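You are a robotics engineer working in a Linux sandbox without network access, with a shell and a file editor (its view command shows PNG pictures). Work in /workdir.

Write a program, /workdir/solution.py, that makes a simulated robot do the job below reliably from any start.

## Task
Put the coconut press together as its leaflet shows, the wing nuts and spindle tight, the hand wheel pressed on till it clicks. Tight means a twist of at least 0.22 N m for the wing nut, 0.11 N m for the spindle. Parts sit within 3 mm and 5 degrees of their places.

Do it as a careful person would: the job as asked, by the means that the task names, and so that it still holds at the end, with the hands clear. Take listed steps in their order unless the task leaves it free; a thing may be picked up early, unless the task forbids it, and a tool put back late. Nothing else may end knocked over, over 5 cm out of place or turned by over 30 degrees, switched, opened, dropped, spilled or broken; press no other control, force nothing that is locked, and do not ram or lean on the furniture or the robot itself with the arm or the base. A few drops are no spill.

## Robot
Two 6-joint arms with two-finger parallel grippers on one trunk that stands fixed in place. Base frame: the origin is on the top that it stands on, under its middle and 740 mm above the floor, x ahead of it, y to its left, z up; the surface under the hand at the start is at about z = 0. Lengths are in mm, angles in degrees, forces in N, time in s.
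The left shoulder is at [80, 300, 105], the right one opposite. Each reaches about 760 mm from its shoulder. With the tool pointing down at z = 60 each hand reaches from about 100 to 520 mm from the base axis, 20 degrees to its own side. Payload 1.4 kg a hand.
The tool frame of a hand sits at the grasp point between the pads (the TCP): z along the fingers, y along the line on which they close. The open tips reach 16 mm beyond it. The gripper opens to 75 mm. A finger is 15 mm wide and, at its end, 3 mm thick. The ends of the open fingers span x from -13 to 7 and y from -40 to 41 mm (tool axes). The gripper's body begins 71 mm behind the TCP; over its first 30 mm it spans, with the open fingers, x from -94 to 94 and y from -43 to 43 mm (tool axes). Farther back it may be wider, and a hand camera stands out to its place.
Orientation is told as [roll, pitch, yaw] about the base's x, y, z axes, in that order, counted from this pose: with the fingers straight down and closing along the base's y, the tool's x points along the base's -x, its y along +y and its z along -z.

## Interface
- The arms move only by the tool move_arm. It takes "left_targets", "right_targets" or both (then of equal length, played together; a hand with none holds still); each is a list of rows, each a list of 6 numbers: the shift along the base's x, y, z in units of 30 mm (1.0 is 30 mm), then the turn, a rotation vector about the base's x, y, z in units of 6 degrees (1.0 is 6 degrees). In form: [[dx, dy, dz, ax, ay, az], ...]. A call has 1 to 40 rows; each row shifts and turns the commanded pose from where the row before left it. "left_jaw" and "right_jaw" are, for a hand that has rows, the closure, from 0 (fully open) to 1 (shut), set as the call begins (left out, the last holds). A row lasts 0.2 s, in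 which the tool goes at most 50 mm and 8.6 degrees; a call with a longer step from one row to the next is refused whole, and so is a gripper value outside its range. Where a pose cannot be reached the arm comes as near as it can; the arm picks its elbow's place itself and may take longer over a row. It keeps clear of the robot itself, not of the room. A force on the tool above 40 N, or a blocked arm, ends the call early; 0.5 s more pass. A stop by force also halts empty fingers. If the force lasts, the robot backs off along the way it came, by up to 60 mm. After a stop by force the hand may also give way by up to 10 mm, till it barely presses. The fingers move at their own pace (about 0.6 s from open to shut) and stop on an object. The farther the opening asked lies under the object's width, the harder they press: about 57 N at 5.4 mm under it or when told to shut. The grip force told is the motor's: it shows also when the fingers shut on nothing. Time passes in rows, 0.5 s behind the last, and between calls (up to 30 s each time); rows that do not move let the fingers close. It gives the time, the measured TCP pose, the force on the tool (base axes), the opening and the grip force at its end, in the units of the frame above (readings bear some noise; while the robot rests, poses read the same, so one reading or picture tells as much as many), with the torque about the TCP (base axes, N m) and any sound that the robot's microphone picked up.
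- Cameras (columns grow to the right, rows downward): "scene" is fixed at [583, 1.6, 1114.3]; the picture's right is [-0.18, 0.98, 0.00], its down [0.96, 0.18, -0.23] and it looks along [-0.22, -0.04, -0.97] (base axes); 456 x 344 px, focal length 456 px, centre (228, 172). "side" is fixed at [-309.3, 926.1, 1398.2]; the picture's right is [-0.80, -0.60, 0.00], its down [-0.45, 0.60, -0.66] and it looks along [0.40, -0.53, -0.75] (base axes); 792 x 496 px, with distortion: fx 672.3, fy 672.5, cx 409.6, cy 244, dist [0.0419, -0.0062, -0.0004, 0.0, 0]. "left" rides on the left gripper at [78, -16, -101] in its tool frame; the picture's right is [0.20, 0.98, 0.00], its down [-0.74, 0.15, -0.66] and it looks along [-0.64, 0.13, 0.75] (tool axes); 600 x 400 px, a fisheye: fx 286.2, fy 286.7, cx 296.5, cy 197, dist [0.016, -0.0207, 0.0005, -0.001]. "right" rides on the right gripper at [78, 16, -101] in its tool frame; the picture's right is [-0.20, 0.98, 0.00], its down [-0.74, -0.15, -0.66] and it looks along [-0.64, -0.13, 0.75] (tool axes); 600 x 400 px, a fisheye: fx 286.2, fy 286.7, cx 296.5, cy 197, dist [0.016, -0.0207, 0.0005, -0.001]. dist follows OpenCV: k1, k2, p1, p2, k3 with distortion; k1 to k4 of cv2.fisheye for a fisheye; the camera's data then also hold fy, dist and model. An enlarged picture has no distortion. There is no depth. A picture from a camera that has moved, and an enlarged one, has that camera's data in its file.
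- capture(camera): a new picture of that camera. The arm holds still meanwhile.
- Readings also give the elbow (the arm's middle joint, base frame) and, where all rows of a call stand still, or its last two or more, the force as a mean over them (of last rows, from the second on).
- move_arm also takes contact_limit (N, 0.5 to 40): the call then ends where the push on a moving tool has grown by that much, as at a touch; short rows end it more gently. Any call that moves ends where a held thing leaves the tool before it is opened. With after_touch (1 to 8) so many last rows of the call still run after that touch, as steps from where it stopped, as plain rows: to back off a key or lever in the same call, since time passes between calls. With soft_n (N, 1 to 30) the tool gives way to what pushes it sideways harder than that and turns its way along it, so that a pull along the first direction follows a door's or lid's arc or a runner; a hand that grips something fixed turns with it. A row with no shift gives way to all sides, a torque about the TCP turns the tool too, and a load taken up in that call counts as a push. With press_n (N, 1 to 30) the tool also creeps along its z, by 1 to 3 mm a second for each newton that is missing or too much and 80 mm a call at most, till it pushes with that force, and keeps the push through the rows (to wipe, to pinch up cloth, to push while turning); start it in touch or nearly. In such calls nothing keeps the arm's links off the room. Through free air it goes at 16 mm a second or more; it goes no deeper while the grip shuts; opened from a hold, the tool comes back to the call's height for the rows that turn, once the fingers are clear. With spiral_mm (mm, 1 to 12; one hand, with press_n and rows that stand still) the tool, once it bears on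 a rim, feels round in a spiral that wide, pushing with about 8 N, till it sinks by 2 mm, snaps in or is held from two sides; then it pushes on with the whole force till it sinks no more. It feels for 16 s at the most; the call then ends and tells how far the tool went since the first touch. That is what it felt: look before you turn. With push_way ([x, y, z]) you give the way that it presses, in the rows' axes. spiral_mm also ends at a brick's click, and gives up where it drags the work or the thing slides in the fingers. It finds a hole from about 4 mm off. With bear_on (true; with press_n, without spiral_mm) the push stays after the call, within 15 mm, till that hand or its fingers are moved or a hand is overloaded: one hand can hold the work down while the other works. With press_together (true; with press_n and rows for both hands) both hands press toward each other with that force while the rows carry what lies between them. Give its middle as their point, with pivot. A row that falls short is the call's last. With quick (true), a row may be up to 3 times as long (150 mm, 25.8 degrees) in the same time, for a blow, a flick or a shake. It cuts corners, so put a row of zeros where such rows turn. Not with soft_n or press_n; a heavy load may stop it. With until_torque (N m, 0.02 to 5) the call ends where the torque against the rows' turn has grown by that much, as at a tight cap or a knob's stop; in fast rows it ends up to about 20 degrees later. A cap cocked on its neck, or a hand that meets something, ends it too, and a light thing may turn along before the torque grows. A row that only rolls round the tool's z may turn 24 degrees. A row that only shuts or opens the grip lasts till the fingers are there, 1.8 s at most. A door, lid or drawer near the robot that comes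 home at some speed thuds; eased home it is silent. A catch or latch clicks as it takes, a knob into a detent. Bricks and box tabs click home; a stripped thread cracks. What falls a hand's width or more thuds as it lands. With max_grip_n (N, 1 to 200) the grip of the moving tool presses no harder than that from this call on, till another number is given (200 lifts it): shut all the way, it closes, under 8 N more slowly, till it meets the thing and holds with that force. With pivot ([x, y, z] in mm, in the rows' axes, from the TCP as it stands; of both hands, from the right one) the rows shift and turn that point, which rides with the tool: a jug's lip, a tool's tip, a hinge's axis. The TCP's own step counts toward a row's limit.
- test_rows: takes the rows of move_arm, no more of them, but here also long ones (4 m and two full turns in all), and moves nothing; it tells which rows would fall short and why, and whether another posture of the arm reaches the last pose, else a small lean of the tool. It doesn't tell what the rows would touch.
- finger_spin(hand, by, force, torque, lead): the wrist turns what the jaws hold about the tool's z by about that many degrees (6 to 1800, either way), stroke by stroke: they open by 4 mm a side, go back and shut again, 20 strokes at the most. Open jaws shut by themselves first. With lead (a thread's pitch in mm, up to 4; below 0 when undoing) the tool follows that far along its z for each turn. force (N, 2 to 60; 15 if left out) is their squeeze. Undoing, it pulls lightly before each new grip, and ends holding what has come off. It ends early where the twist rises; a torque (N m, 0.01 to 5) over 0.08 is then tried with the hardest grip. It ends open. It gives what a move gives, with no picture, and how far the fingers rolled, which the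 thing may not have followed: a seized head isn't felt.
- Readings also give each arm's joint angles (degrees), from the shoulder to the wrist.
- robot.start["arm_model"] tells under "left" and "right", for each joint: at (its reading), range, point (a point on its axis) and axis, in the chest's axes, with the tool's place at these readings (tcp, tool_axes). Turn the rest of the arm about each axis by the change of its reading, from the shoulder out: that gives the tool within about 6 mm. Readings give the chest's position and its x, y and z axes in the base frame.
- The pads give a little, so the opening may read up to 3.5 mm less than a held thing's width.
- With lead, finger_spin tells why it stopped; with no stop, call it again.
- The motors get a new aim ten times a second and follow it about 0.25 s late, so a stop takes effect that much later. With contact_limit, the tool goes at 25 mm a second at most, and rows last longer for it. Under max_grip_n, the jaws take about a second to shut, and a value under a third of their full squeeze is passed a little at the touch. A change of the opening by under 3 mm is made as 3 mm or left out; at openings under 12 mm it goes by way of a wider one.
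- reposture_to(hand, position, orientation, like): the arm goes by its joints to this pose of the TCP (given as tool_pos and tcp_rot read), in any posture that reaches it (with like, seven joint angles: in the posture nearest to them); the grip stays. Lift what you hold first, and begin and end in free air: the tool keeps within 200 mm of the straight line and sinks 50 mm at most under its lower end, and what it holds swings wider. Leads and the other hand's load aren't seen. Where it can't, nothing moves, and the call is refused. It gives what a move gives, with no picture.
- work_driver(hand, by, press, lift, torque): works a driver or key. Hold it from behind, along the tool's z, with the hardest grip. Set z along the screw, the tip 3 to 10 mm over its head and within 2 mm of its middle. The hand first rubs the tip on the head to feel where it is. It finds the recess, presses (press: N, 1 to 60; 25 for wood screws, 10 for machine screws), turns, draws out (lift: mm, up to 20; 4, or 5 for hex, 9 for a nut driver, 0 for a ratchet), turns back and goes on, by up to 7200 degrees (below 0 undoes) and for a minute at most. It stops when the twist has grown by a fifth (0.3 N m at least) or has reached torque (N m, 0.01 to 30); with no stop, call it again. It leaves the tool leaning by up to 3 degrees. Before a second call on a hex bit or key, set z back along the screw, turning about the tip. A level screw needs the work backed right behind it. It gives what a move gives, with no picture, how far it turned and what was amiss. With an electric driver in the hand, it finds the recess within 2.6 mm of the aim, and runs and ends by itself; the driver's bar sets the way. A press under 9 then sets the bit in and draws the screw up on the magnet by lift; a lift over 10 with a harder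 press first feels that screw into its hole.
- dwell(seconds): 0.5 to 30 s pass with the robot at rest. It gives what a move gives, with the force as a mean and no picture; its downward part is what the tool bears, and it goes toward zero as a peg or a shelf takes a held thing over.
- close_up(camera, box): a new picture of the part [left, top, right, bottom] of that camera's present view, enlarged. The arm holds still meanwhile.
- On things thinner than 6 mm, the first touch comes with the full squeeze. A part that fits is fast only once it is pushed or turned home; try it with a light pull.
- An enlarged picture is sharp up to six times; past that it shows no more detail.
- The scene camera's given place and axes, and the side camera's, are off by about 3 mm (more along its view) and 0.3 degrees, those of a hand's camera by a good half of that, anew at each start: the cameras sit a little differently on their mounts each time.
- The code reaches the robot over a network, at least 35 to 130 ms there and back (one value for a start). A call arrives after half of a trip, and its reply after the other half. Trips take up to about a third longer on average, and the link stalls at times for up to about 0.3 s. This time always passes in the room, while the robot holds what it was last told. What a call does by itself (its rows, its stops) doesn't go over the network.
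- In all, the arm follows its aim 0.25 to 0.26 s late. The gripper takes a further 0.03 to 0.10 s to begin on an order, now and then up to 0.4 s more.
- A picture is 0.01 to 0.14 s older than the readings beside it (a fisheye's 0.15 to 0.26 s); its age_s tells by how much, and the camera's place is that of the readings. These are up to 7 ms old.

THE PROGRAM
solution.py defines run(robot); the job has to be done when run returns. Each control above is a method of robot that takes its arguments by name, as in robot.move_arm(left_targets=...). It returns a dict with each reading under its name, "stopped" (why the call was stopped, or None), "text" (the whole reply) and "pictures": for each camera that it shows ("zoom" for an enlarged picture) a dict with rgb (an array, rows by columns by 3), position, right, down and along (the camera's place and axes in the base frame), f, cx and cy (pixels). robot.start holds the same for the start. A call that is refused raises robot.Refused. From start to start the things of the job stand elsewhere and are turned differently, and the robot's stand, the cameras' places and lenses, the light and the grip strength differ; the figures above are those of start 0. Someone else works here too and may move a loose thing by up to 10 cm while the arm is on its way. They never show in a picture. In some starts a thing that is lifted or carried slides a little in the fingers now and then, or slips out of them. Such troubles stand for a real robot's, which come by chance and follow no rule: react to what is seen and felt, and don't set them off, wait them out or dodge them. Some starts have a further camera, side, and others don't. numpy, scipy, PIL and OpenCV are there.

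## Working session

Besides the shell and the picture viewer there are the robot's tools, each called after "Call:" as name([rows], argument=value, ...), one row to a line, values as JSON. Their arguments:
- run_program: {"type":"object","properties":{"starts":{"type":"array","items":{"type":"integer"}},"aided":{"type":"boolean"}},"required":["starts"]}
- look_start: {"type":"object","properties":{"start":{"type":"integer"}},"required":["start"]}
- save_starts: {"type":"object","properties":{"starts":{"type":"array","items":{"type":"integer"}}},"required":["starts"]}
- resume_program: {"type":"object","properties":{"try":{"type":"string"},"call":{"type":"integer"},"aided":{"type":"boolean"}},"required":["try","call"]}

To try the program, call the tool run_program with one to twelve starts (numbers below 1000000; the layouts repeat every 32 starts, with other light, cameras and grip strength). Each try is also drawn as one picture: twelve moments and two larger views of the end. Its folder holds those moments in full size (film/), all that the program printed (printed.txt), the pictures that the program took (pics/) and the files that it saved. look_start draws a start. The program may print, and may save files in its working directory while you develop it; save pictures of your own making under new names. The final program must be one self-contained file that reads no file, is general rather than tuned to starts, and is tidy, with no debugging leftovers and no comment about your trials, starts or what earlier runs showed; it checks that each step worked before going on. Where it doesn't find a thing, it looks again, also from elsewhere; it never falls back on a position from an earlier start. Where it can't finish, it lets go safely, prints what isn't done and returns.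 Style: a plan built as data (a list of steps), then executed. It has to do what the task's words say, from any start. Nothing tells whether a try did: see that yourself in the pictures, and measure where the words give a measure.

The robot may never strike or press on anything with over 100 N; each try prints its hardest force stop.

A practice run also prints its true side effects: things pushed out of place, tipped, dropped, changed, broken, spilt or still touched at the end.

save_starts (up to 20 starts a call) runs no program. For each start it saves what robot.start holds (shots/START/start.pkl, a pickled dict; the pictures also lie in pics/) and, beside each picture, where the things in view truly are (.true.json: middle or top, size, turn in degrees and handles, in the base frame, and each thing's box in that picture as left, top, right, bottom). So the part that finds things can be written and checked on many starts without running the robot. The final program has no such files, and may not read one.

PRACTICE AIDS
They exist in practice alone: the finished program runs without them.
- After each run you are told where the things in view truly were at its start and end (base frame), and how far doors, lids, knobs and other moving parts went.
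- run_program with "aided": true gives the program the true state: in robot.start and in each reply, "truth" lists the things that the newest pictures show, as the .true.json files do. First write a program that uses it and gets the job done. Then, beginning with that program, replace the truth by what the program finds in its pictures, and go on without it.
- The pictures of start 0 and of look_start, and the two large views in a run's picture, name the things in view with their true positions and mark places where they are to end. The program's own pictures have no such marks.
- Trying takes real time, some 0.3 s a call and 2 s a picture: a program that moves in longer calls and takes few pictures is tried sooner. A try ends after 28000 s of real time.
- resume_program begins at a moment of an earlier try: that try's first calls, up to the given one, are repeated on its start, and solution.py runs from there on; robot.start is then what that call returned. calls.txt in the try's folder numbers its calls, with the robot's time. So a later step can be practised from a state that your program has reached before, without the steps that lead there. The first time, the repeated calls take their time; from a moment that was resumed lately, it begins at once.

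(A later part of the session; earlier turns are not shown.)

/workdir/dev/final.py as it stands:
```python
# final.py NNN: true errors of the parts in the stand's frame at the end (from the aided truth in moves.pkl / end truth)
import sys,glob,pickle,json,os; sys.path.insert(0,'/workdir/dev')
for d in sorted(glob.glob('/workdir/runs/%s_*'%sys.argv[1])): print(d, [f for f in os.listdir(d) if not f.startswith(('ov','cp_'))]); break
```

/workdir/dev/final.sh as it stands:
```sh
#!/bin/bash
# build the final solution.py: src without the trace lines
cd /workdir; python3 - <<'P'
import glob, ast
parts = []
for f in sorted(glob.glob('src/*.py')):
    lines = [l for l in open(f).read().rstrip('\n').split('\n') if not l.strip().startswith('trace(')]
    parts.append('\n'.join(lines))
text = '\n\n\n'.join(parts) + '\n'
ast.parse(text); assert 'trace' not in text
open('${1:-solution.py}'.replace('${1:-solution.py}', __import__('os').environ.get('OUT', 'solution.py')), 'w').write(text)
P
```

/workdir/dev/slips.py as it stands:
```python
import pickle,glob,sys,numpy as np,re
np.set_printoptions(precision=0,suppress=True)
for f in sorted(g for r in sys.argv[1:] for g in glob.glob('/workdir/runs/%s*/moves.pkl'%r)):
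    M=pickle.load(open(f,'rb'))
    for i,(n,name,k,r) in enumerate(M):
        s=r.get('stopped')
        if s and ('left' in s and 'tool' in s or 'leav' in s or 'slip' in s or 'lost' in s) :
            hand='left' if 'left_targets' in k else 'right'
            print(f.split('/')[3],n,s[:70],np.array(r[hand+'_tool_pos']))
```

Call:
run_program(starts=[113,117,118,130,131,126,138,139,100,101,102,103], aided=true)

```text
start 113: the program ran to its end; ended at 1799 s after 1155 calls; force stops 0; side effects: none; picture: runs/034_start113/film.png
truly, at the start (base frame, mm): press stand middle [384.0, 40.0, 91.0], turned -84.0 degrees; drip pan middle [239.0, 282.0, 10.0], turned 96.0 degrees; sieve disc middle [287.0, 465.0, 11.0], turned -87.0 degrees; pulp bag middle [478.0, 280.0, 33.0], turned 75.0 degrees; press cylinder middle [502.0, 412.0, 44.0], turned -129.0 degrees; piston middle [150.0, -60.0, 23.0], turned -72.0 degrees; crossbar middle [613.0, -224.0, 11.0], turned 26.0 degrees; enamel beaker middle [413.0, -149.0, 19.0], turned -41.0 degrees; wing nut middle [303.0, -335.0, 12.0], turned 5.0 degrees; wing nut middle [448.0, -269.0, 12.0], turned 104.0 degrees; spindle middle [177.0, -195.0, 12.0], turned 140.0 degrees; hand wheel middle [262.0, -169.0, 13.0], turned 53.0 degrees; spindle block middle [310.0, -260.0, 14.0], turned 90.0 degrees; cross divider middle [340.0, 566.0, 35.0], turned 0.0 degrees; locking peg middle [510.0, 575.0, 46.0], turned 90.0 degrees; press leaflet middle [644.0, 75.0, 133.0], turned -90.0 degrees
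truly, at the end (base frame, mm): press stand middle [384.0, 40.0, 91.0], turned -84.0 degrees; drip pan middle [395.0, 42.0, 62.0], turned -84.0 degrees; press cylinder middle [410.0, 43.0, 100.0], turned -155.0 degrees; piston middle [411.0, 44.0, 130.0], turned 41.0 degrees; crossbar middle [411.0, 44.0, 167.0], turned 96.0 degrees; enamel beaker middle [309.0, 32.0, 27.0], turned -52.0 degrees; wing nut middle [401.0, 132.0, 180.0], turned 143.0 degrees; wing nut middle [420.0, -47.0, 180.0], turned -38.0 degrees; spindle middle [411.0, 44.0, 193.0], turned -113.0 degrees; hand wheel middle [411.0, 44.0, 233.0], turned 45.0 degrees; cross divider middle [340.0, 566.0, 35.0], turned 0.0 degrees; end wall middle [340.0, 608.0, 35.0], turned 0.0 degrees; cross divider middle [340.0, 650.0, 35.0], turned 0.0 degrees; spindle block middle [310.0, -260.0, 14.0], turned 90.0 degrees; cross divider middle [340.0, 692.0, 35.0], turned 0.0 degrees; short slat holder middle [340.0, 650.0, 19.0], turned -90.0 degrees
truly, parts that move: floor fan vanes turns from 0 (shut) to 180 (open) degrees: 0 at the start, 0 to 0 on the way, 0 at the end
bag: injected drop
first nut: injected drop
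{'capture': (97, 101), 'close_up': (475, 438), 'move_arm': (564, 2260), 'test_rows': (19, 4)} real 3115 cpu 181 sim 1799.2

start 117: the program ran to its end; ended at 1979 s after 1246 calls; force stops 0; side effects: none; picture: runs/034_start117/film.png
truly, at the start (base frame, mm): press stand middle [387.0, -174.0, 91.0], turned -178.0 degrees; drip pan middle [310.0, 44.0, 10.0], turned -79.0 degrees; sieve disc middle [108.0, 115.0, 11.0], turned -42.0 degrees; pulp bag middle [477.0, 227.0, 33.0], turned -176.0 degrees; press cylinder middle [483.0, 42.0, 44.0], turned -96.0 degrees; piston middle [194.0, -384.0, 23.0], turned -152.0 degrees; crossbar middle [605.0, -490.0, 11.0], turned -110.0 degrees; enamel beaker middle [406.0, -362.0, 19.0], turned 13.0 degrees; wing nut middle [514.0, -581.0, 12.0], turned -65.0 degrees; wing nut middle [343.0, -512.0, 12.0], turned -168.0 degrees; spindle middle [322.0, -427.0, 12.0], turned 161.0 degrees; hand wheel middle [444.0, -550.0, 13.0], turned -173.0 degrees; cross divider middle [340.0, 366.0, 35.0], turned 0.0 degrees; locking peg middle [510.0, 375.0, 46.0], turned 90.0 degrees; end wall middle [340.0, 408.0, 35.0], turned 0.0 degrees; locking peg middle [510.0, 425.0, 46.0], turned 90.0 degrees
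truly, at the end (base frame, mm): press stand middle [387.0, -173.0, 91.0], turned -178.0 degrees; drip pan middle [388.0, -185.0, 62.0], turned -178.0 degrees; press cylinder middle [387.0, -199.0, 100.0], turned -180.0 degrees; piston middle [389.0, -199.0, 130.0], turned 177.0 degrees; crossbar middle [388.0, -200.0, 167.0], turned 2.0 degrees; enamel beaker middle [384.0, -97.0, 27.0], turned 109.0 degrees; wing nut middle [478.0, -197.0, 180.0], turned 3.0 degrees; wing nut middle [298.0, -203.0, 180.0], turned -163.0 degrees; spindle middle [388.0, -200.0, 193.0], turned 144.0 degrees; hand wheel middle [388.0, -200.0, 233.0], turned -83.0 degrees; end wall middle [340.0, 534.0, 35.0], turned 0.0 degrees; cross divider middle [340.0, 492.0, 35.0], turned 0.0 degrees; cross divider middle [340.0, 450.0, 35.0], turned 0.0 degrees; end wall middle [340.0, 408.0, 35.0], turned 0.0 degrees; spindle block middle [379.0, -448.0, 14.0], turned 93.0 degrees; short slat holder middle [340.0, 450.0, 19.0], turned -90.0 degrees
truly, parts that move: floor fan vanes turns from 0 (shut) to 180 (open) degrees: 0 at the start, 0 to 0 on the way, 0 at the end
sieve: the arm was stopped: stopped in row 6 (right hand): the held thing left the tool; the commanded pose is now the measured one
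sieve: injected drop
cylinder: things are not as they were at the cylinder
piston: injected drop
crossbar: injected drop
spindle: the arm was stopped: stopped in row 7 (right hand): the held thing left the tool; the commanded pose is now the measured one
wheel: injected drop
{'capture': (159, 168), 'close_up': (504, 493), 'move_arm': (565, 2223), 'test_rows': (18, 4)} real 3255 cpu 240 sim 1979.4

start 118: the program ran to its end; ended at 2128 s after 1304 calls; force stops 0; side effects: none; picture: runs/034_start118/film.png
truly, at the start (base frame, mm): press stand middle [287.0, -99.0, 91.0], turned -172.0 degrees; drip pan middle [212.0, 140.0, 10.0], turned -99.0 degrees; sieve disc middle [208.0, 312.0, 11.0], turned 75.0 degrees; pulp bag middle [444.0, 305.0, 33.0], turned -29.0 degrees; press cylinder middle [384.0, 136.0, 44.0], turned -82.0 degrees; piston middle [321.0, -406.0, 23.0], turned -160.0 degrees; crossbar middle [435.0, -393.0, 11.0], turned -88.0 degrees; enamel beaker middle [272.0, -279.0, 19.0], turned 29.0 degrees; wing nut middle [187.0, -543.0, 12.0], turned -168.0 degrees; wing nut middle [37.0, -149.0, 12.0], turned 133.0 degrees; spindle middle [458.0, -536.0, 12.0], turned -123.0 degrees; hand wheel middle [177.0, -304.0, 13.0], turned 31.0 degrees; locking peg middle [410.0, 425.0, 46.0], turned 90.0 degrees; locking peg middle [410.0, 475.0, 46.0], turned 90.0 degrees; cross divider middle [240.0, 416.0, 35.0], turned 0.0 degrees; peg holder middle [410.0, 500.0, 24.0], turned -90.0 degrees
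truly, at the end (base frame, mm): press stand middle [287.0, -99.0, 91.0], turned -172.0 degrees; drip pan middle [288.0, -110.0, 62.0], turned -172.0 degrees; press cylinder middle [291.0, -125.0, 100.0], turned 114.0 degrees; piston middle [291.0, -125.0, 130.0], turned -151.0 degrees; crossbar middle [290.0, -125.0, 167.0], turned 8.0 degrees; enamel beaker middle [276.0, -23.0, 27.0], turned -82.0 degrees; wing nut middle [202.0, -138.0, 180.0], turned 37.0 degrees; wing nut middle [380.0, -112.0, 180.0], turned 40.0 degrees; spindle middle [290.0, -125.0, 193.0], turned -144.0 degrees; hand wheel middle [290.0, -125.0, 233.0], turned 109.0 degrees; locking peg middle [410.0, 525.0, 46.0], turned 90.0 degrees; locking peg middle [410.0, 475.0, 46.0], turned 90.0 degrees; locking peg middle [410.0, 575.0, 46.0], turned 90.0 degrees; cross divider middle [240.0, 542.0, 35.0], turned 0.0 degrees; cross divider middle [240.0, 500.0, 35.0], turned 0.0 degrees; end wall middle [240.0, 584.0, 35.0], turned 0.0 degrees
truly, parts that move: floor fan vanes turns from 0 (shut) to 180 (open) degrees: 0 at the start, 0 to 0 on the way, 0 at the end
beaker: injected drop
pan: injected drop
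bag: injected drop
cylinder: things are not as they were at the cylinder
cylinder: injected drop
second nut: the arm was stopped: stopped in row 30 (right hand): the arm was blocked (forearm on the robot's body); the commanded pose is now the measured one
second nut: things are not as they were at the second nut
wheel: injected drop
{'capture': (153, 156), 'close_up': (517, 502), 'move_arm': (613, 2360), 'test_rows': (21, 5)} real 3512 cpu 293 sim 2128.4

start 130: the program ran to its end; ended at 1092 s after 717 calls; force stops 0; side effects: none; picture: runs/034_start130/film.png
truly, at the start (base frame, mm): press stand middle [321.0, -2.0, 91.0], turned -97.0 degrees; drip pan middle [283.0, 217.0, 10.0], turned -85.0 degrees; sieve disc middle [210.0, 365.0, 11.0], turned 25.0 degrees; pulp bag middle [501.0, 335.0, 33.0], turned -75.0 degrees; press cylinder middle [445.0, 220.0, 44.0], turned -90.0 degrees; piston middle [267.0, -194.0, 23.0], turned -82.0 degrees; crossbar middle [518.0, -241.0, 11.0], turned -6.0 degrees; enamel beaker middle [510.0, -344.0, 19.0], turned 170.0 degrees; wing nut middle [383.0, -174.0, 12.0], turned 116.0 degrees; wing nut middle [171.0, -209.0, 12.0], turned -57.0 degrees; spindle middle [302.0, -449.0, 12.0], turned 163.0 degrees; hand wheel middle [427.0, -328.0, 13.0], turned -38.0 degrees; spindle block middle [260.0, -310.0, 14.0], turned 90.0 degrees; locking peg middle [460.0, 525.0, 46.0], turned 90.0 degrees; cross divider middle [290.0, 516.0, 35.0], turned 0.0 degrees; locking peg middle [460.0, 575.0, 46.0], turned 90.0 degrees
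truly, at the end (base frame, mm): press stand middle [321.0, -2.0, 91.0], turned -97.0 degrees; drip pan middle [331.0, -3.0, 62.0], turned -97.0 degrees; sieve disc middle [346.0, -5.0, 67.0], turned -146.0 degrees; pulp bag middle [344.0, -5.0, 94.0], turned -38.0 degrees; press cylinder middle [461.0, -162.0, 47.0], turned 85.0 degrees; piston middle [267.0, -194.0, 23.0], turned -82.0 degrees; crossbar middle [518.0, -242.0, 11.0], turned -5.0 degrees; enamel beaker middle [245.0, 6.0, 27.0], turned 163.0 degrees; wing nut middle [383.0, -174.0, 12.0], turned 116.0 degrees; wing nut middle [171.0, -209.0, 12.0], turned -57.0 degrees; spindle middle [302.0, -449.0, 12.0], turned 163.0 degrees; hand wheel middle [427.0, -328.0, 13.0], turned -38.0 degrees; cross divider middle [290.0, 516.0, 35.0], turned 0.0 degrees; end wall middle [290.0, 558.0, 35.0], turned 0.0 degrees; cross divider middle [290.0, 600.0, 35.0], turned 0.0 degrees; cross divider middle [290.0, 642.0, 35.0], turned 0.0 degrees
bag: injected drop
cylinder: injected drop
cylinder: things are not as they were at the cylinder
cylinder: no hand gets at the cylinder as it lies
cylinder: no hand gets at the cylinder as it lies
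cylinder: no hand gets at the cylinder as it lies
cylinder: no hand gets at the cylinder as it lies
cylinder: no hand gets at the cylinder as it lies
NOT DONE cylinder
{'capture': (165, 169), 'close_up': (328, 341), 'move_arm': (218, 575), 'test_rows': (6, 1)} real 1408 cpu 188 sim 1091.8

start 131: the program ran to its end; ended at 558 s after 515 calls; force stops 0; side effects: none; picture: runs/034_start131/film.png
truly, at the start (base frame, mm): press stand middle [387.0, -66.0, 91.0], turned -85.0 degrees; drip pan middle [166.0, 69.0, 10.0], turned 163.0 degrees; sieve disc middle [222.0, 350.0, 11.0], turned -30.0 degrees; pulp bag middle [395.0, 337.0, 33.0], turned -54.0 degrees; press cylinder middle [357.0, 173.0, 44.0], turned -65.0 degrees; piston middle [300.0, -255.0, 23.0], turned -90.0 degrees; crossbar middle [597.0, -394.0, 11.0], turned 96.0 degrees; enamel beaker middle [202.0, -433.0, 19.0], turned -97.0 degrees; wing nut middle [214.0, -297.0, 12.0], turned -11.0 degrees; wing nut middle [202.0, -142.0, 12.0], turned 10.0 degrees; spindle middle [475.0, -356.0, 12.0], turned -162.0 degrees; hand wheel middle [429.0, -239.0, 13.0], turned 113.0 degrees; spindle block middle [310.0, -360.0, 14.0], turned 90.0 degrees; cross divider middle [340.0, 466.0, 35.0], turned 0.0 degrees; locking peg middle [510.0, 475.0, 46.0], turned 90.0 degrees; end wall middle [340.0, 508.0, 35.0], turned 0.0 degrees
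truly, at the end (base frame, mm): press stand middle [387.0, -66.0, 91.0], turned -85.0 degrees; drip pan middle [397.0, -65.0, 62.0], turned -85.0 degrees; pulp bag middle [414.0, -64.0, 94.0], turned -111.0 degrees; press cylinder middle [413.0, -63.0, 100.0], turned 12.0 degrees; piston middle [330.0, -301.0, 25.0], turned 28.0 degrees; crossbar middle [597.0, -394.0, 11.0], turned 96.0 degrees; enamel beaker middle [311.0, -72.0, 27.0], turned 99.0 degrees; wing nut middle [214.0, -297.0, 12.0], turned -11.0 degrees; wing nut middle [202.0, -142.0, 12.0], turned 10.0 degrees; spindle middle [475.0, -356.0, 12.0], turned -162.0 degrees; hand wheel middle [433.0, -241.0, 13.0], turned 107.0 degrees; end wall middle [340.0, 508.0, 35.0], turned 0.0 degrees; cross divider middle [340.0, 550.0, 35.0], turned 0.0 degrees; cross divider middle [340.0, 466.0, 35.0], turned 0.0 degrees; spindle block middle [306.0, -374.0, 14.0], turned 81.0 degrees; cross divider middle [340.0, 592.0, 35.0], turned 0.0 degrees
beaker: injected drop
beaker: the beaker is lost
piston: injected drop
piston: no hand gets at the piston as it lies
piston: no hand gets at the piston as it lies
piston: no hand gets at the piston as it lies
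piston: no hand gets at the piston as it lies
piston: no hand gets at the piston as it lies
piston: no hand gets at the piston as it lies
NOT DONE piston
{'capture': (79, 90), 'close_up': (246, 240), 'move_arm': (183, 374), 'test_rows': (7, 2)} real 957 cpu 122 sim 558.1

start 126: the program ran to its end; ended at 1808 s after 1137 calls; force stops 0; side effects: none; picture: runs/034_start126/film.png
truly, at the start (base frame, mm): press stand middle [359.0, 66.0, 91.0], turned -1.0 degrees; drip pan middle [336.0, 262.0, 10.0], turned -89.0 degrees; sieve disc middle [261.0, 443.0, 11.0], turned 165.0 degrees; pulp bag middle [429.0, 459.0, 33.0], turned 25.0 degrees; press cylinder middle [495.0, 270.0, 44.0], turned -90.0 degrees; piston middle [275.0, -165.0, 23.0], turned -94.0 degrees; crossbar middle [622.0, -248.0, 11.0], turned -59.0 degrees; enamel beaker middle [405.0, -163.0, 19.0], turned 7.0 degrees; wing nut middle [433.0, -257.0, 12.0], turned -7.0 degrees; wing nut middle [440.0, -355.0, 12.0], turned 150.0 degrees; spindle middle [195.0, -274.0, 12.0], turned 119.0 degrees; hand wheel middle [354.0, -353.0, 13.0], turned 126.0 degrees; spindle block middle [310.0, -260.0, 14.0], turned 90.0 degrees; cross divider middle [340.0, 566.0, 35.0], turned 0.0 degrees; locking peg middle [510.0, 575.0, 46.0], turned 90.0 degrees; press leaflet middle [647.0, 84.0, 133.0], turned -89.0 degrees
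truly, at the end (base frame, mm): press stand middle [359.0, 66.0, 91.0], turned -1.0 degrees; drip pan middle [358.0, 76.0, 62.0], turned -1.0 degrees; sieve disc middle [358.0, 92.0, 67.0], turned -121.0 degrees; pulp bag middle [359.0, 92.0, 94.0], turned -36.0 degrees; press cylinder middle [359.0, 92.0, 100.0], turned -107.0 degrees; piston middle [358.0, 92.0, 130.0], turned -80.0 degrees; crossbar middle [360.0, 93.0, 167.0], turned -1.0 degrees; enamel beaker middle [357.0, -10.0, 27.0], turned -58.0 degrees; wing nut middle [269.0, 94.0, 180.0], turned 74.0 degrees; wing nut middle [449.0, 90.0, 180.0], turned -19.0 degrees; spindle middle [360.0, 93.0, 193.0], turned -129.0 degrees; hand wheel middle [360.0, 93.0, 233.0], turned -169.0 degrees; cross divider middle [340.0, 566.0, 35.0], turned 0.0 degrees; end wall middle [340.0, 608.0, 35.0], turned 0.0 degrees; cross divider middle [340.0, 650.0, 35.0], turned 0.0 degrees; cross divider middle [340.0, 692.0, 35.0], turned 0.0 degrees
truly, parts that move: floor fan vanes turns from 0 (shut) to 180 (open) degrees: 0 at the start, 0 to 0 on the way, 0 at the end
beaker: injected drop
beaker: the arm was stopped: stopped in row 13 (right hand): the held thing left the tool; the commanded pose is now the measured one
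cylinder: the arm was stopped: stopped in row 7 (left hand): the held thing left the tool; the commanded pose is now the measured one
wheel: the wheel does not sit right
{'capture': (113, 133), 'close_up': (469, 461), 'move_arm': (539, 2197), 'test_rows': (16, 4)} real 3086 cpu 150 sim 1807.7

start 138: the program ran to its end; ended at 5244 s after 3089 calls; force stops 0; side effects: cp spindle on the floor; picture: runs/034_start138/film.png
truly, at the start (base frame, mm): press stand middle [333.0, -149.0, 91.0], turned -11.0 degrees; drip pan middle [319.0, 65.0, 10.0], turned -90.0 degrees; sieve disc middle [152.0, 191.0, 11.0], turned -53.0 degrees; pulp bag middle [504.0, 271.0, 33.0], turned -173.0 degrees; press cylinder middle [465.0, 123.0, 44.0], turned -91.0 degrees; piston middle [263.0, -351.0, 23.0], turned -109.0 degrees; crossbar middle [580.0, -455.0, 11.0], turned -52.0 degrees; enamel beaker middle [419.0, -439.0, 19.0], turned 5.0 degrees; wing nut middle [578.0, -577.0, 12.0], turned 179.0 degrees; wing nut middle [424.0, -311.0, 12.0], turned 163.0 degrees; spindle middle [190.0, -546.0, 12.0], turned 178.0 degrees; hand wheel middle [397.0, -525.0, 13.0], turned -124.0 degrees; cross divider middle [340.0, 366.0, 35.0], turned 0.0 degrees; locking peg middle [510.0, 375.0, 46.0], turned 90.0 degrees; end wall middle [340.0, 408.0, 35.0], turned 0.0 degrees; cross divider middle [340.0, 450.0, 35.0], turned 0.0 degrees
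truly, at the end (base frame, mm): press stand middle [333.0, -149.0, 91.0], turned -11.0 degrees; drip pan middle [334.0, -139.0, 62.0], turned -11.0 degrees; press cylinder middle [337.0, -123.0, 100.0], turned -62.0 degrees; piston middle [337.0, -122.0, 130.0], turned -14.0 degrees; crossbar middle [337.0, -124.0, 167.0], turned -11.0 degrees; enamel beaker middle [318.0, -224.0, 27.0], turned 71.0 degrees; wing nut middle [249.0, -106.0, 180.0], turned -132.0 degrees; wing nut middle [426.0, -140.0, 180.0], turned -175.0 degrees; spindle middle [536.0, -778.0, -728.0], turned 45.0 degrees; hand wheel middle [397.0, -483.0, 13.0], turned 159.0 degrees; end wall middle [340.0, 534.0, 35.0], turned 0.0 degrees; cross divider middle [340.0, 492.0, 35.0], turned 0.0 degrees; cross divider middle [340.0, 450.0, 35.0], turned 0.0 degrees; end wall middle [340.0, 408.0, 35.0], turned 0.0 degrees; short slat holder middle [340.0, 450.0, 19.0], turned -90.0 degrees; cross divider middle [340.0, 366.0, 35.0], turned 0.0 degrees
truly, parts that move: floor fan vanes turns from 0 (shut) to 180 (open) degrees: 0 at the start, 0 to 0 on the way, 0 at the end
bag: injected drop
bag: out of reach
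piston: injected drop
spindle: injected drop
spindle: the spindle is not on the table
spindle: the spindle is not on the table
spindle: the spindle is not on the table
spindle: the spindle is not on the table
spindle: the spindle is not on the table
spindle: the spindle is not on the table
NOT DONE spindle
{'capture': (1216, 1361), 'close_up': (907, 879), 'move_arm': (951, 3295), 'test_rows': (15, 3)} real 7241 cpu 1547 sim 5243.8

start 139: the program ran to its end; ended at 3275 s after 1915 calls; force stops 0; side effects: cp basket was dropped, not set down; cp bag was dropped, not set down; cp bar was dropped, not set down; picture: runs/034_start139/film.png
truly, at the start (base frame, mm): press stand middle [367.0, -256.0, 91.0], turned -89.0 degrees; drip pan middle [217.0, -50.0, 10.0], turned -85.0 degrees; sieve disc middle [253.0, 157.0, 11.0], turned -2.0 degrees; pulp bag middle [414.0, 152.0, 33.0], turned -10.0 degrees; press cylinder middle [510.0, 13.0, 44.0], turned 169.0 degrees; piston middle [121.0, -475.0, 23.0], turned 44.0 degrees; crossbar middle [474.0, -667.0, 11.0], turned -9.0 degrees; enamel beaker middle [328.0, -445.0, 19.0], turned -142.0 degrees; wing nut middle [437.0, -429.0, 12.0], turned -5.0 degrees; wing nut middle [397.0, -583.0, 12.0], turned 164.0 degrees; spindle middle [176.0, -206.0, 12.0], turned 157.0 degrees; hand wheel middle [642.0, -603.0, 13.0], turned 34.0 degrees; end wall middle [340.0, 308.0, 35.0], turned 0.0 degrees; cross divider middle [340.0, 266.0, 35.0], turned 0.0 degrees; cross divider middle [340.0, 350.0, 35.0], turned 0.0 degrees; locking peg middle [510.0, 275.0, 46.0], turned 90.0 degrees
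truly, at the end (base frame, mm): press stand middle [367.0, -256.0, 91.0], turned -89.0 degrees; drip pan middle [377.0, -257.0, 62.0], turned -89.0 degrees; press cylinder middle [393.0, -256.0, 100.0], turned 60.0 degrees; piston middle [393.0, -256.0, 130.0], turned 11.0 degrees; crossbar middle [394.0, -256.0, 167.0], turned 91.0 degrees; enamel beaker middle [291.0, -258.0, 27.0], turned -140.0 degrees; wing nut middle [522.0, -209.0, 10.0], turned -91.0 degrees; wing nut middle [395.0, -346.0, 180.0], turned 164.0 degrees; spindle middle [176.0, -206.0, 12.0], turned 157.0 degrees; hand wheel middle [642.0, -603.0, 13.0], turned 34.0 degrees; end wall middle [340.0, 434.0, 35.0], turned 0.0 degrees; cross divider middle [340.0, 392.0, 35.0], turned 0.0 degrees; press leaflet middle [645.0, -296.0, 133.0], turned -92.0 degrees; cross divider middle [340.0, 350.0, 35.0], turned 0.0 degrees; grooved board middle [375.0, 655.0, 23.0], turned -90.0 degrees; locking peg middle [510.0, 425.0, 46.0], turned 90.0 degrees
truly, parts that move: floor fan vanes turns from 0 (shut) to 180 (open) degrees: 0 at the start, 0 to 0 on the way, 0 at the end
bag: injected drop
cylinder: injected drop
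crossbar: the arm was stopped: stopped in row 7 (right hand): the held thing left the tool; the commanded pose is now the measured one
second nut: injected drop
second nut: the left arm fell short
second nut: the second nut is not on the table
second nut: no hand gets at the second nut as it lies
second nut: the fingers did not get the second nut
second nut: the fingers did not get the second nut
second nut: the second nut is not on the table
NOT DONE second nut
{'capture': (674, 857), 'close_up': (619, 585), 'move_arm': (608, 1883), 'test_rows': (14, 3)} real 4777 cpu 1241 sim 3274.5

start 100: the program ran to its end; ended at 2167 s after 1314 calls; force stops 0; side effects: cp sieve was dropped, not set down; cp basket was dropped, not set down; cp piston was dropped, not set down; picture: runs/034_start100/film.png
truly, at the start (base frame, mm): press stand middle [341.0, -133.0, 91.0], turned -93.0 degrees; drip pan middle [178.0, 89.0, 10.0], turned -87.0 degrees; sieve disc middle [237.0, 240.0, 11.0], turned 87.0 degrees; pulp bag middle [532.0, 278.0, 33.0], turned 36.0 degrees; press cylinder middle [359.0, 111.0, 44.0], turned -115.0 degrees; piston middle [359.0, -433.0, 23.0], turned -175.0 degrees; crossbar middle [593.0, -439.0, 11.0], turned -92.0 degrees; enamel beaker middle [410.0, -331.0, 19.0], turned 180.0 degrees; wing nut middle [297.0, -530.0, 12.0], turned -95.0 degrees; wing nut middle [378.0, -518.0, 12.0], turned -8.0 degrees; spindle middle [254.0, -302.0, 12.0], turned -116.0 degrees; hand wheel middle [85.0, -472.0, 13.0], turned -68.0 degrees; locking peg middle [460.0, 425.0, 46.0], turned 90.0 degrees; spindle block middle [260.0, -410.0, 14.0], turned 90.0 degrees; cross divider middle [290.0, 416.0, 35.0], turned 0.0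 degrees; locking peg middle [460.0, 475.0, 46.0], turned 90.0 degrees
truly, at the end (base frame, mm): press stand middle [341.0, -133.0, 91.0], turned -93.0 degrees; drip pan middle [352.0, -133.0, 62.0], turned -92.0 degrees; press cylinder middle [368.0, -135.0, 100.0], turned -168.0 degrees; piston middle [368.0, -135.0, 130.0], turned -175.0 degrees; crossbar middle [368.0, -135.0, 167.0], turned -93.0 degrees; enamel beaker middle [265.0, -129.0, 27.0], turned 73.0 degrees; wing nut middle [373.0, -44.0, 180.0], turned 41.0 degrees; wing nut middle [363.0, -224.0, 180.0], turned -169.0 degrees; spindle middle [368.0, -135.0, 193.0], turned -109.0 degrees; hand wheel middle [368.0, -135.0, 233.0], turned 116.0 degrees; cross divider middle [290.0, 542.0, 35.0], turned 0.0 degrees; cross divider middle [290.0, 500.0, 35.0], turned 0.0 degrees; end wall middle [290.0, 584.0, 35.0], turned 0.0 degrees; end wall middle [290.0, 458.0, 35.0], turned 0.0 degrees; cross divider middle [290.0, 416.0, 35.0], turned 0.0 degrees; locking peg middle [460.0, 525.0, 46.0], turned 90.0 degrees
truly, parts that move: floor fan vanes turns from 0 (shut) to 180 (open) degrees: 0 at the start, 0 to 0 on the way, 0 at the end
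pan: the arm was stopped: stopped in row 6 (right hand): the held thing left the tool; the commanded pose is now the measured one
sieve: injected drop
bag: things are not as they were at the bag
cylinder: injected drop
piston: injected drop
first nut: the arm was stopped: stopped in row 6 (right hand): the held thing left the tool; the commanded pose is now the measured one
first nut: injected drop
second nut: injected drop
second nut: the second nut is not where it was put
{'capture': (169, 159), 'close_up': (512, 511), 'move_arm': (610, 2412), 'test_rows': (23, 6)} real 3575 cpu 317 sim 2166.9

start 101: the program ran to its end; ended at 1654 s after 983 calls; force stops 0; side effects: cp piston on the floor; picture: runs/034_start101/film.png
truly, at the start (base frame, mm): press stand middle [332.0, 38.0, 91.0], turned 96.0 degrees; drip pan middle [301.0, 251.0, 10.0], turned -89.0 degrees; sieve disc middle [227.0, 443.0, 11.0], turned 172.0 degrees; pulp bag middle [405.0, 445.0, 33.0], turned 171.0 degrees; press cylinder middle [490.0, 291.0, 44.0], turned -86.0 degrees; piston middle [208.0, -171.0, 23.0], turned 95.0 degrees; crossbar middle [496.0, -201.0, 11.0], turned -90.0 degrees; enamel beaker middle [350.0, -137.0, 19.0], turned 5.0 degrees; wing nut middle [387.0, -275.0, 12.0], turned 87.0 degrees; wing nut middle [469.0, -349.0, 12.0], turned 116.0 degrees; spindle middle [599.0, -207.0, 12.0], turned 1.0 degrees; hand wheel middle [323.0, -364.0, 13.0], turned -175.0 degrees; spindle block middle [310.0, -260.0, 14.0], turned 90.0 degrees; cross divider middle [340.0, 566.0, 35.0], turned 0.0 degrees; locking peg middle [510.0, 575.0, 46.0], turned 90.0 degrees; press leaflet middle [644.0, 75.0, 133.0], turned -90.0 degrees
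truly, at the end (base frame, mm): press stand middle [332.0, 38.0, 91.0], turned 96.0 degrees; drip pan middle [322.0, 38.0, 62.0], turned 95.0 degrees; pulp bag middle [306.0, 37.0, 94.0], turned 99.0 degrees; press cylinder middle [306.0, 35.0, 100.0], turned -72.0 degrees; crossbar middle [496.0, -201.0, 11.0], turned -90.0 degrees; enamel beaker middle [408.0, 46.0, 27.0], turned 10.0 degrees; wing nut middle [387.0, -275.0, 12.0], turned 87.0 degrees; wing nut middle [469.0, -349.0, 12.0], turned 116.0 degrees; spindle middle [599.0, -207.0, 12.0], turned 1.0 degrees; hand wheel middle [323.0, -364.0, 13.0], turned -175.0 degrees; cross divider middle [340.0, 566.0, 35.0], turned 0.0 degrees; end wall middle [340.0, 608.0, 35.0], turned 0.0 degrees; cross divider middle [340.0, 650.0, 35.0], turned 0.0 degrees; spindle block middle [310.0, -260.0, 14.0], turned 90.0 degrees; cross divider middle [340.0, 692.0, 35.0], turned 0.0 degrees; short slat holder middle [340.0, 650.0, 19.0], turned -90.0 degrees
truly, parts that move: floor fan vanes turns from 0 (shut) to 180 (open) degrees: 0 at the start, 0 to 0 on the way, 0 at the end
cylinder: the arm was stopped: stopped in row 7 (left hand): the held thing left the tool; the commanded pose is now the measured one
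piston: the arm was stopped: stopped in row 12 (left hand): the held thing left the tool; the commanded pose is now the measured one
piston: the piston is not on the table
piston: the piston is not on the table
piston: the piston is not on the table
piston: the piston is not on the table
piston: the piston is not on the table
piston: the piston is not on the table
NOT DONE piston
{'capture': (393, 361), 'close_up': (219, 225), 'move_arm': (364, 1387), 'test_rows': (7, 2)} real 2249 cpu 158 sim 1654.0

start 102: the program ran to its end; ended at 577 s after 516 calls; force stops 0; side effects: none; picture: runs/034_start102/film.png
truly, at the start (base frame, mm): press stand middle [319.0, 37.0, 91.0], turned -100.0 degrees; drip pan middle [269.0, 265.0, 10.0], turned -90.0 degrees; sieve disc middle [256.0, 436.0, 11.0], turned 130.0 degrees; pulp bag middle [389.0, 412.0, 33.0], turned 118.0 degrees; press cylinder middle [424.0, 270.0, 44.0], turned -101.0 degrees; piston middle [243.0, -168.0, 23.0], turned -88.0 degrees; crossbar middle [480.0, -230.0, 11.0], turned -90.0 degrees; enamel beaker middle [381.0, -157.0, 19.0], turned -136.0 degrees; wing nut middle [152.0, -148.0, 12.0], turned -178.0 degrees; wing nut middle [413.0, -294.0, 12.0], turned 0.0 degrees; spindle middle [344.0, -340.0, 12.0], turned -49.0 degrees; hand wheel middle [191.0, -376.0, 13.0], turned -113.0 degrees; spindle block middle [260.0, -260.0, 14.0], turned 90.0 degrees; press leaflet middle [594.0, 75.0, 133.0], turned -90.0 degrees; locking peg middle [460.0, 575.0, 46.0], turned 90.0 degrees; cross divider middle [290.0, 566.0, 35.0], turned 0.0 degrees
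truly, at the end (base frame, mm): press stand middle [319.0, 37.0, 91.0], turned -100.0 degrees; drip pan middle [328.0, 36.0, 62.0], turned -101.0 degrees; press cylinder middle [343.0, 33.0, 100.0], turned -82.0 degrees; piston middle [344.0, 33.0, 130.0], turned -52.0 degrees; crossbar middle [482.0, -22.0, 16.0], turned -90.0 degrees; enamel beaker middle [244.0, 50.0, 27.0], turned -131.0 degrees; wing nut middle [152.0, -148.0, 12.0], turned -178.0 degrees; wing nut middle [413.0, -294.0, 12.0], turned 0.0 degrees; spindle middle [344.0, -340.0, 12.0], turned -49.0 degrees; hand wheel middle [191.0, -376.0, 13.0], turned -113.0 degrees; cross divider middle [290.0, 566.0, 35.0], turned 0.0 degrees; end wall middle [290.0, 608.0, 35.0], turned 0.0 degrees; spindle block middle [260.0, -260.0, 14.0], turned 90.0 degrees; cross divider middle [290.0, 650.0, 35.0], turned 0.0 degrees; locking peg middle [460.0, 575.0, 46.0], turned 90.0 degrees; locking peg middle [460.0, 625.0, 46.0], turned 90.0 degrees
truly, parts that move: floor fan vanes turns from 0 (shut) to 180 (open) degrees: 0 at the start, 0 to 0 on the way, 0 at the end
crossbar: injected drop
crossbar: no hand gets at the crossbar as it lies
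crossbar: no hand gets at the crossbar as it lies
crossbar: no hand gets at the crossbar as it lies
crossbar: no hand gets at the crossbar as it lies
crossbar: no hand gets at the crossbar as it lies
crossbar: no hand gets at the crossbar as it lies
NOT DONE crossbar
{'capture': (67, 83), 'close_up': (254, 275), 'move_arm': (188, 371), 'test_rows': (7, 2)} real 931 cpu 101 sim 577.1

start 103: the program ran to its end; ended at 1721 s after 1139 calls; force stops 0; side effects: none; picture: runs/034_start103/film.png
truly, at the start (base frame, mm): press stand middle [356.0, -253.0, 91.0], turned 101.0 degrees; drip pan middle [322.0, -31.0, 10.0], turned -91.0 degrees; sieve disc middle [309.0, 145.0, 11.0], turned 175.0 degrees; pulp bag middle [423.0, 166.0, 33.0], turned 175.0 degrees; press cylinder middle [474.0, -22.0, 44.0], turned -85.0 degrees; piston middle [113.0, -465.0, 23.0], turned 44.0 degrees; crossbar middle [576.0, -578.0, 11.0], turned -127.0 degrees; enamel beaker middle [349.0, -462.0, 19.0], turned -130.0 degrees; wing nut middle [448.0, -457.0, 12.0], turned -160.0 degrees; wing nut middle [214.0, -598.0, 12.0], turned -112.0 degrees; spindle middle [150.0, -579.0, 12.0], turned -2.0 degrees; hand wheel middle [445.0, -614.0, 13.0], turned 117.0 degrees; end wall middle [340.0, 308.0, 35.0], turned 0.0 degrees; cross divider middle [340.0, 266.0, 35.0], turned 0.0 degrees; cross divider middle [340.0, 350.0, 35.0], turned 0.0 degrees; locking peg middle [510.0, 275.0, 46.0], turned 90.0 degrees
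truly, at the end (base frame, mm): press stand middle [356.0, -253.0, 91.0], turned 101.0 degrees; drip pan middle [346.0, -254.0, 62.0], turned 101.0 degrees; sieve disc middle [330.0, -257.0, 67.0], turned -149.0 degrees; pulp bag middle [330.0, -257.0, 94.0], turned 127.0 degrees; press cylinder middle [330.0, -257.0, 100.0], turned -108.0 degrees; piston middle [330.0, -257.0, 130.0], turned 22.0 degrees; crossbar middle [331.0, -257.0, 167.0], turned -79.0 degrees; enamel beaker middle [432.0, -239.0, 27.0], turned -129.0 degrees; wing nut middle [347.0, -346.0, 180.0], turned 177.0 degrees; wing nut middle [313.0, -169.0, 180.0], turned 28.0 degrees; spindle middle [331.0, -257.0, 193.0], turned -140.0 degrees; hand wheel middle [331.0, -257.0, 233.0], turned -159.0 degrees; end wall middle [340.0, 434.0, 35.0], turned 0.0 degrees; cross divider middle [340.0, 392.0, 35.0], turned 0.0 degrees; cross divider middle [340.0, 350.0, 35.0], turned 0.0 degrees; grooved board middle [375.0, 655.0, 23.0], turned -90.0 degrees
truly, parts that move: floor fan vanes turns from 0 (shut) to 180 (open) degrees: 0 at the start, 0 to 0 on the way, 0 at the end
beaker: injected drop
pan: the arm was stopped: stopped in row 5 (left hand): the held thing left the tool; the commanded pose is now the measured one
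pan: the pan does not sit right
sieve: injected drop
cylinder: things are not as they were at the cylinder
{'capture': (110, 109), 'close_up': (457, 417), 'move_arm': (556, 2236), 'test_rows': (16, 3)} real 3158 cpu 217 sim 1720.6
```

```bash
cd /workdir
ls runs/034_start139 | grep -v -e '^ov' | head -30; grep -n trace src/*.py | grep -v -E '^\S+:\s*trace\(' | grep -v -E ':[0-9]+:\s*trace\('; for r in runs/034_*; do echo $r; grep -E 'DROP|left the tool|SOUND' $r/trace.txt | grep -v TROUBLE | cut -c1-170; done
```

```text
calls.txt
cp_bag.pkl
cp_beaker.pkl
cp_begun.pkl
cp_crossbar.pkl
cp_cylinder.pkl
cp_end.pkl
cp_first_nut.pkl
cp_pan.pkl
cp_piston.pkl
cp_second_nut.pkl
cp_sieve.pkl
film
film.png
moves.pkl
pics
printed.txt
solution.py
trace.txt
src/10_geometry.py:18:    return v / (sine + 1e-15) * np.degrees(np.arctan2(sine, (np.trace(R[:3, :3]) - 1) / 2))
runs/034_start100
162 194 stopped stopped in row 6 (right hand): the held thing left the tool; the commanded pose is now the measured one
270 371 SOUND heard thud
272 373 DROP sieve [188.19 131.79 204.78] lies [191.00 133.00 11.00] tilt 0 z [0.00 21.00]
400 530 SOUND heard thud
402 532 DROP cylinder [305.66 84.47 186.74] lies [311.00 175.00 44.00] tilt 0 z [0.00 88.00]
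512 655 SOUND heard thud
514 657 DROP piston [439.56 -316.08 149.06] lies [433.00 -312.00 23.00] tilt 0 z [0.00 46.00]
632 787 stopped stopped in row 6 (right hand): the held thing left the tool; the commanded pose is now the measured one
679 871 SOUND heard thud
681 873 DROP first nut [183.63 -35.56 182.65] lies [180.00 3.00 10.00] tilt 90 z [-8.00 28.00]
908 1340 SOUND heard thud
910 1342 DROP second nut [414.39 -270.03 229.71] lies [363.00 -224.00 180.00] tilt 0 z [168.00 192.00]
1306 2150 SOUND heard snap
runs/034_start101
278 276 stopped stopped in row 7 (left hand): the held thing left the tool; the commanded pose is now the measured one
367 374 SOUND heard thud
367 374 stopped stopped in row 12 (left hand): the held thing left the tool; the commanded pose is now the measured one
runs/034_start102
451 433 DROP crossbar [401.49 6.21 214.86] lies [482.00 -22.00 16.00] tilt 90 z [0.00 32.00]
runs/034_start103
86 88 DROP beaker [432.86 -331.69 118.76] lies [466.00 -331.00 32.00] tilt 86 z [-7.00 70.00]
239 284 stopped stopped in row 5 (left hand): the held thing left the tool; the commanded pose is now the measured one
347 434 DROP sieve [416.60 -33.50 160.28] lies [388.00 -77.00 11.00] tilt 0 z [0.00 21.00]
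1130 1703 SOUND heard snap
runs/034_start113
275 269 DROP bag [464.51 147.42 170.18] lies [522.00 158.00 47.00] tilt 57 z [-14.00 108.00]
563 580 DROP first nut [435.86 -190.04 107.26] lies [385.00 -156.00 10.00] tilt 90 z [-8.00 28.00]
1147 1780 SOUND heard snap
runs/034_start117
207 221 stopped stopped in row 6 (right hand): the held thing left the tool; the commanded pose is now the measured one
242 286 SOUND heard thud
244 287 DROP sieve [297.86 5.84 108.21] lies [300.00 5.00 11.00] tilt 0 z [0.00 21.00]
473 543 SOUND heard thud
475 545 DROP piston [317.04 -289.00 200.98] lies [218.00 -379.00 23.00] tilt 0 z [0.00 46.00]
554 643 SOUND heard thud
556 645 DROP crossbar [471.79 -276.93 229.04] lies [482.00 -323.00 49.00] tilt 22 z [0.00 99.00]
954 1447 stopped stopped in row 7 (right hand): the held thing left the tool; the commanded pose is now the measured one
1173 1881 SOUND heard thud
1175 1882 DROP wheel [417.68 -296.39 236.17] lies [461.00 -448.00 13.00] tilt 0 z [0.00 26.00]
1238 1964 SOUND heard snap
runs/034_start118
93 121 SOUND heard thud
95 123 DROP beaker [236.51 -252.66 145.76] lies [384.00 -221.00 19.00] tilt 180 z [0.00 39.00]
222 299 DROP pan [229.83 40.68 194.70] lies [262.00 81.00 14.00] tilt 4 z [-3.00 30.00]
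380 498 DROP bag [441.03 175.92 160.42] lies [603.00 245.00 47.00] tilt 53 z [-5.00 100.00]
471 613 DROP cylinder [260.82 -92.82 200.21] lies [155.00 213.00 48.00] tilt 90 z [-1.00 97.00]
1193 1966 DROP wheel [230.74 -310.54 87.21] lies [308.00 -256.00 13.00] tilt 180 z [0.00 26.00]
1296 2112 SOUND heard snap
runs/034_start126
98 143 DROP beaker [387.02 -44.22 95.03] lies [423.00 -68.00 19.00] tilt 0 z [0.00 39.00]
140 213 stopped stopped in row 13 (right hand): the held thing left the tool; the commanded pose is now the measured one
400 470 stopped stopped in row 7 (left hand): the held thing left the tool; the commanded pose is now the measured one
1129 1791 SOUND heard snap
runs/034_start130
409 529 DROP bag [513.32 192.80 200.64] lies [348.00 195.00 33.00] tilt 0 z [0.00 65.00]
566 765 DROP cylinder [396.47 -4.68 236.82] lies [461.00 -162.00 47.00] tilt 90 z [-9.00 104.00]
runs/034_start131
95 112 DROP beaker [243.31 -375.58 74.64] lies [245.00 -370.00 19.00] tilt 0 z [0.00 39.00]
473 477 SOUND heard thud
475 478 DROP piston [354.78 -163.44 218.89] lies [332.00 -301.00 25.00] tilt 149 z [-22.00 72.00]
runs/034_start138
240 288 DROP bag [419.72 -31.88 149.64] lies [515.00 64.00 40.00] tilt 90 z [-17.00 97.00]
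434 574 SOUND heard thud
436 575 DROP piston [322.59 -312.93 158.28] lies [305.00 -314.00 23.00] tilt 0 z [0.00 46.00]
870 1434 SOUND heard thud
871 1436 SOUND heard thud, thud, thud
872 1436 DROP spindle [341.64 -471.85 118.92] lies [543.00 -618.00 -728.00] tilt 81 z [-753.00 -703.00]
runs/034_start139
253 292 SOUND heard thud
253 292 stopped stopped in row 4 (right hand): the held thing left the tool; the commanded pose is now the measured one
256 295 DROP bag [413.29 101.77 191.52] lies [414.00 90.00 33.00] tilt 0 z [0.00 65.00]
362 419 DROP cylinder [436.56 -244.15 210.47] lies [524.00 -174.00 67.00] tilt 136 z [-11.00 145.00]
712 873 SOUND heard thud
712 873 stopped stopped in row 7 (right hand): the held thing left the tool; the commanded pose is now the measured one
952 1306 SOUND heard thud
954 1308 DROP second nut [437.62 -242.92 240.37] lies [522.00 -209.00 10.00] tilt 90 z [-8.00 28.00]
```

```bash
cd /workdir && sed -i "s/assert 'trace' not in text/assert ' trace(' not in text/" dev/final.sh; OUT=/tmp/final.py dev/final.sh; wc /tmp/final.py; for r in 100 139 117; do echo == $r; grep -E ' (down|placed) ' runs/034_start$r/trace.txt | awk '{if($3=="placed"){print last; print} last=$0}' | cut -c1-140; done; cat runs/034_start100/printed.txt | head -20
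```

```text
  2710  17030 140305 /tmp/final.py
== 100
140 169 down -2.50 -1.02 [-1.13 1.51 6.98] [0.18 -0.02]
149 173 placed beaker [0.94 0.99 0.86] [-0.66 -0.70 -1.47] 2.22 in stand [-0.66 -103.50 6.53]
218 293 down -2.50 -1.44 [-1.36 0.38 3.24] [0.28 -1.27]
252 316 placed pan [0.86 0.99 0.78] [-0.77 0.47 -0.20] 0.06 in stand [-0.77 0.47 51.80]
321 441 down -2.50 -0.06 [0.27 2.34 5.32] [-0.50 0.35]
330 445 placed sieve [0.98 nan 0.92] [-0.37 0.70 -0.07] 0.15 in stand [-1.04 1.12 55.80]
377 499 down -2.50 0.38 [6.79 -8.72 3.02] [0.16 -0.17]
386 504 placed bag [0.76 1.00 nan] [1.08 -0.14 -0.85] 0.72 in stand [-1.56 -0.08 59.92]
470 619 down -2.50 -0.41 [-1.04 1.29 3.05] [-0.13 1.52]
499 637 placed cylinder [0.97 0.87 0.92] [0.83 0.67 0.05] 0.10 in stand [0.50 0.85 56.06]
567 730 down -2.50 -0.33 [5.95 3.52 3.54] [0.05 1.29]
587 740 placed piston [0.96 nan 0.92] [-0.07 -0.20 0.00] 0.08 in stand [0.26 0.51 107.05]
613 769 down -2.50 0.13 [5.39 5.06 3.46] [0.47 -0.04]
622 773 placed crossbar [0.99 0.99 0.95] [0.89 -0.17 -0.41] 0.11 in stand [0.89 -0.17 155.59]
734 977 down -2.50 0.17 [1.17 -0.63 5.56] [-0.52 0.50]
740 980 placed first nut [0.99 nan nan] [-0.09 0.76 0.34] 0.41 in stand [-213.07 -179.04 0.39]
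969 1448 down -2.50 0.26 [1.52 -8.31 1.81] [0.16 -1.78]
975 1451 placed second nut [0.00 nan 0.00] [0.03 -1.68 -0.08] 31.63 in stand [-123.53 -170.43 5.55]
== 139
122 140 down -2.50 0.02 [1.20 -0.52 5.17] [0.39 0.05]
131 145 placed beaker [0.91 nan 0.86] [0.58 -0.10 0.16] 0.10 in stand [0.58 -102.90 8.16]
169 185 down -2.50 -1.62 [0.32 -0.98 3.39] [-0.11 2.01]
199 202 placed pan [0.81 0.99 0.76] [-0.12 0.52 -0.22] 0.03 in stand [-0.12 0.52 51.78]
231 255 down -2.50 -1.18 [0.60 1.41 2.82] [-0.48 0.12]
240 258 placed sieve [0.98 nan 0.99] [-0.68 0.54 -0.18] 0.09 in stand [-0.69 1.00 55.93]
315 376 down -2.50 0.72 [1.62 -0.60 4.38] [2.24 0.62]
345 394 placed bag [0.77 1.00 0.89] [0.55 0.50 0.47] 0.34 in stand [-0.06 0.28 61.14]
603 781 down -2.50 -0.15 [5.58 -0.97 4.43] [0.98 -0.01]
630 796 placed cylinder [0.97 0.98 0.91] [-0.10 0.09 -0.15] 0.09 in stand [0.06 -0.37 55.88]
677 844 down -2.50 -0.05 [6.28 0.87 3.50] [1.90 0.81]
698 854 placed piston [0.96 0.93 0.97] [0.37 -0.16 -0.19] 0.22 in stand [-0.37 -0.04 106.65]
773 956 down -2.50 0.10 [5.99 -2.08 2.52] [0.10 0.20]
782 960 placed crossbar [0.92 1.00 0.97] [-0.06 0.40 -0.47] 0.13 in stand [-0.06 0.40 155.53]
== 117
124 151 down -2.50 -0.89 [2.65 -0.34 5.58] [-0.32 -0.53]
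133 155 placed beaker [0.91 nan 0.95] [0.41 0.57 0.49] 0.39 in stand [0.41 -102.23 8.49]
165 187 down -2.50 0.02 [7.38 6.19 0.29] [-1.67 -1.38]
195 205 placed pan [0.76 0.87 0.78] [-0.34 0.71 -0.16] 0.08 in stand [-0.34 0.71 51.84]
291 360 down -2.50 -0.71 [-0.19 0.36 2.65] [0.70 -0.35]
300 364 placed sieve [0.98 nan 0.96] [0.34 -0.28 -0.18] 0.13 in stand [-0.10 0.38 55.92]
336 405 down -2.50 1.04 [8.69 -9.32 1.07] [-0.92 -2.40]
366 422 placed bag [0.88 0.85 1.00] [0.68 -0.07 0.87] 0.85 in stand [-0.38 -0.46 61.61]
425 498 down -2.50 -0.57 [0.49 0.67 3.10] [-2.34 -1.69]
458 520 placed cylinder [0.86 0.90 0.96] [-0.17 -1.31 -0.15] 0.34 in stand [-0.23 -1.14 56.21]
532 620 down -2.50 -0.35 [6.03 1.73 3.20] [0.06 0.60]
541 624 placed piston [0.94 0.95 0.92] [-0.21 0.42 -0.03] 0.29 in stand [-0.68 -0.71 107.25]
614 722 down -2.50 0.20 [6.29 0.88 4.00] [0.39 0.28]
623 726 placed crossbar [0.99 0.97 0.96] [0.23 0.25 -0.20] 0.42 in stand [0.23 0.25 155.80]
936 1424 down -2.50 0.91 [1.13 0.73 6.48] [-0.88 1.63]
942 1427 placed spindle [0.00 0.79 nan] [-0.21 0.64 0.64] 82.79 in stand [283.07 311.65 6.05]
pan: the arm was stopped: stopped in row 6 (right hand): the held thing left the tool; the commanded pose is now the measured one
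sieve: injected drop
bag: things are not as they were at the bag
cylinder: injected drop
piston: injected drop
first nut: the arm was stopped: stopped in row 6 (right hand): the held thing left the tool; the commanded pose is now the measured one
first nut: injected drop
second nut: injected drop
second nut: the second nut is not where it was put
{'capture': (169, 159), 'close_up': (512, 511), 'move_arm': (610, 2412), 'test_rows': (23, 6)} real 3575 cpu 317 sim 2166.9
```

```bash
cd /workdir && grep -l -i "dropped" runs/*/*.txt 2>/dev/null | head; ls runs/034_start139/film; tail -3 runs/034_start139/calls.txt; python3 dev/slips.py 030,031,032,034 2>&1 | tail -40
```

```text
00_0s.png
01_670s.png
02_1735s.png
03_2080s.png
04_2272s.png
05_2446s.png
06_2663s.png
07_2778s.png
08_2910s.png
09_2989s.png
10_3158s.png
11_3275s.png
1913 3270.6 s move_arm
1914 3272.5 s move_arm
1915 3274.5 s move_arm
```

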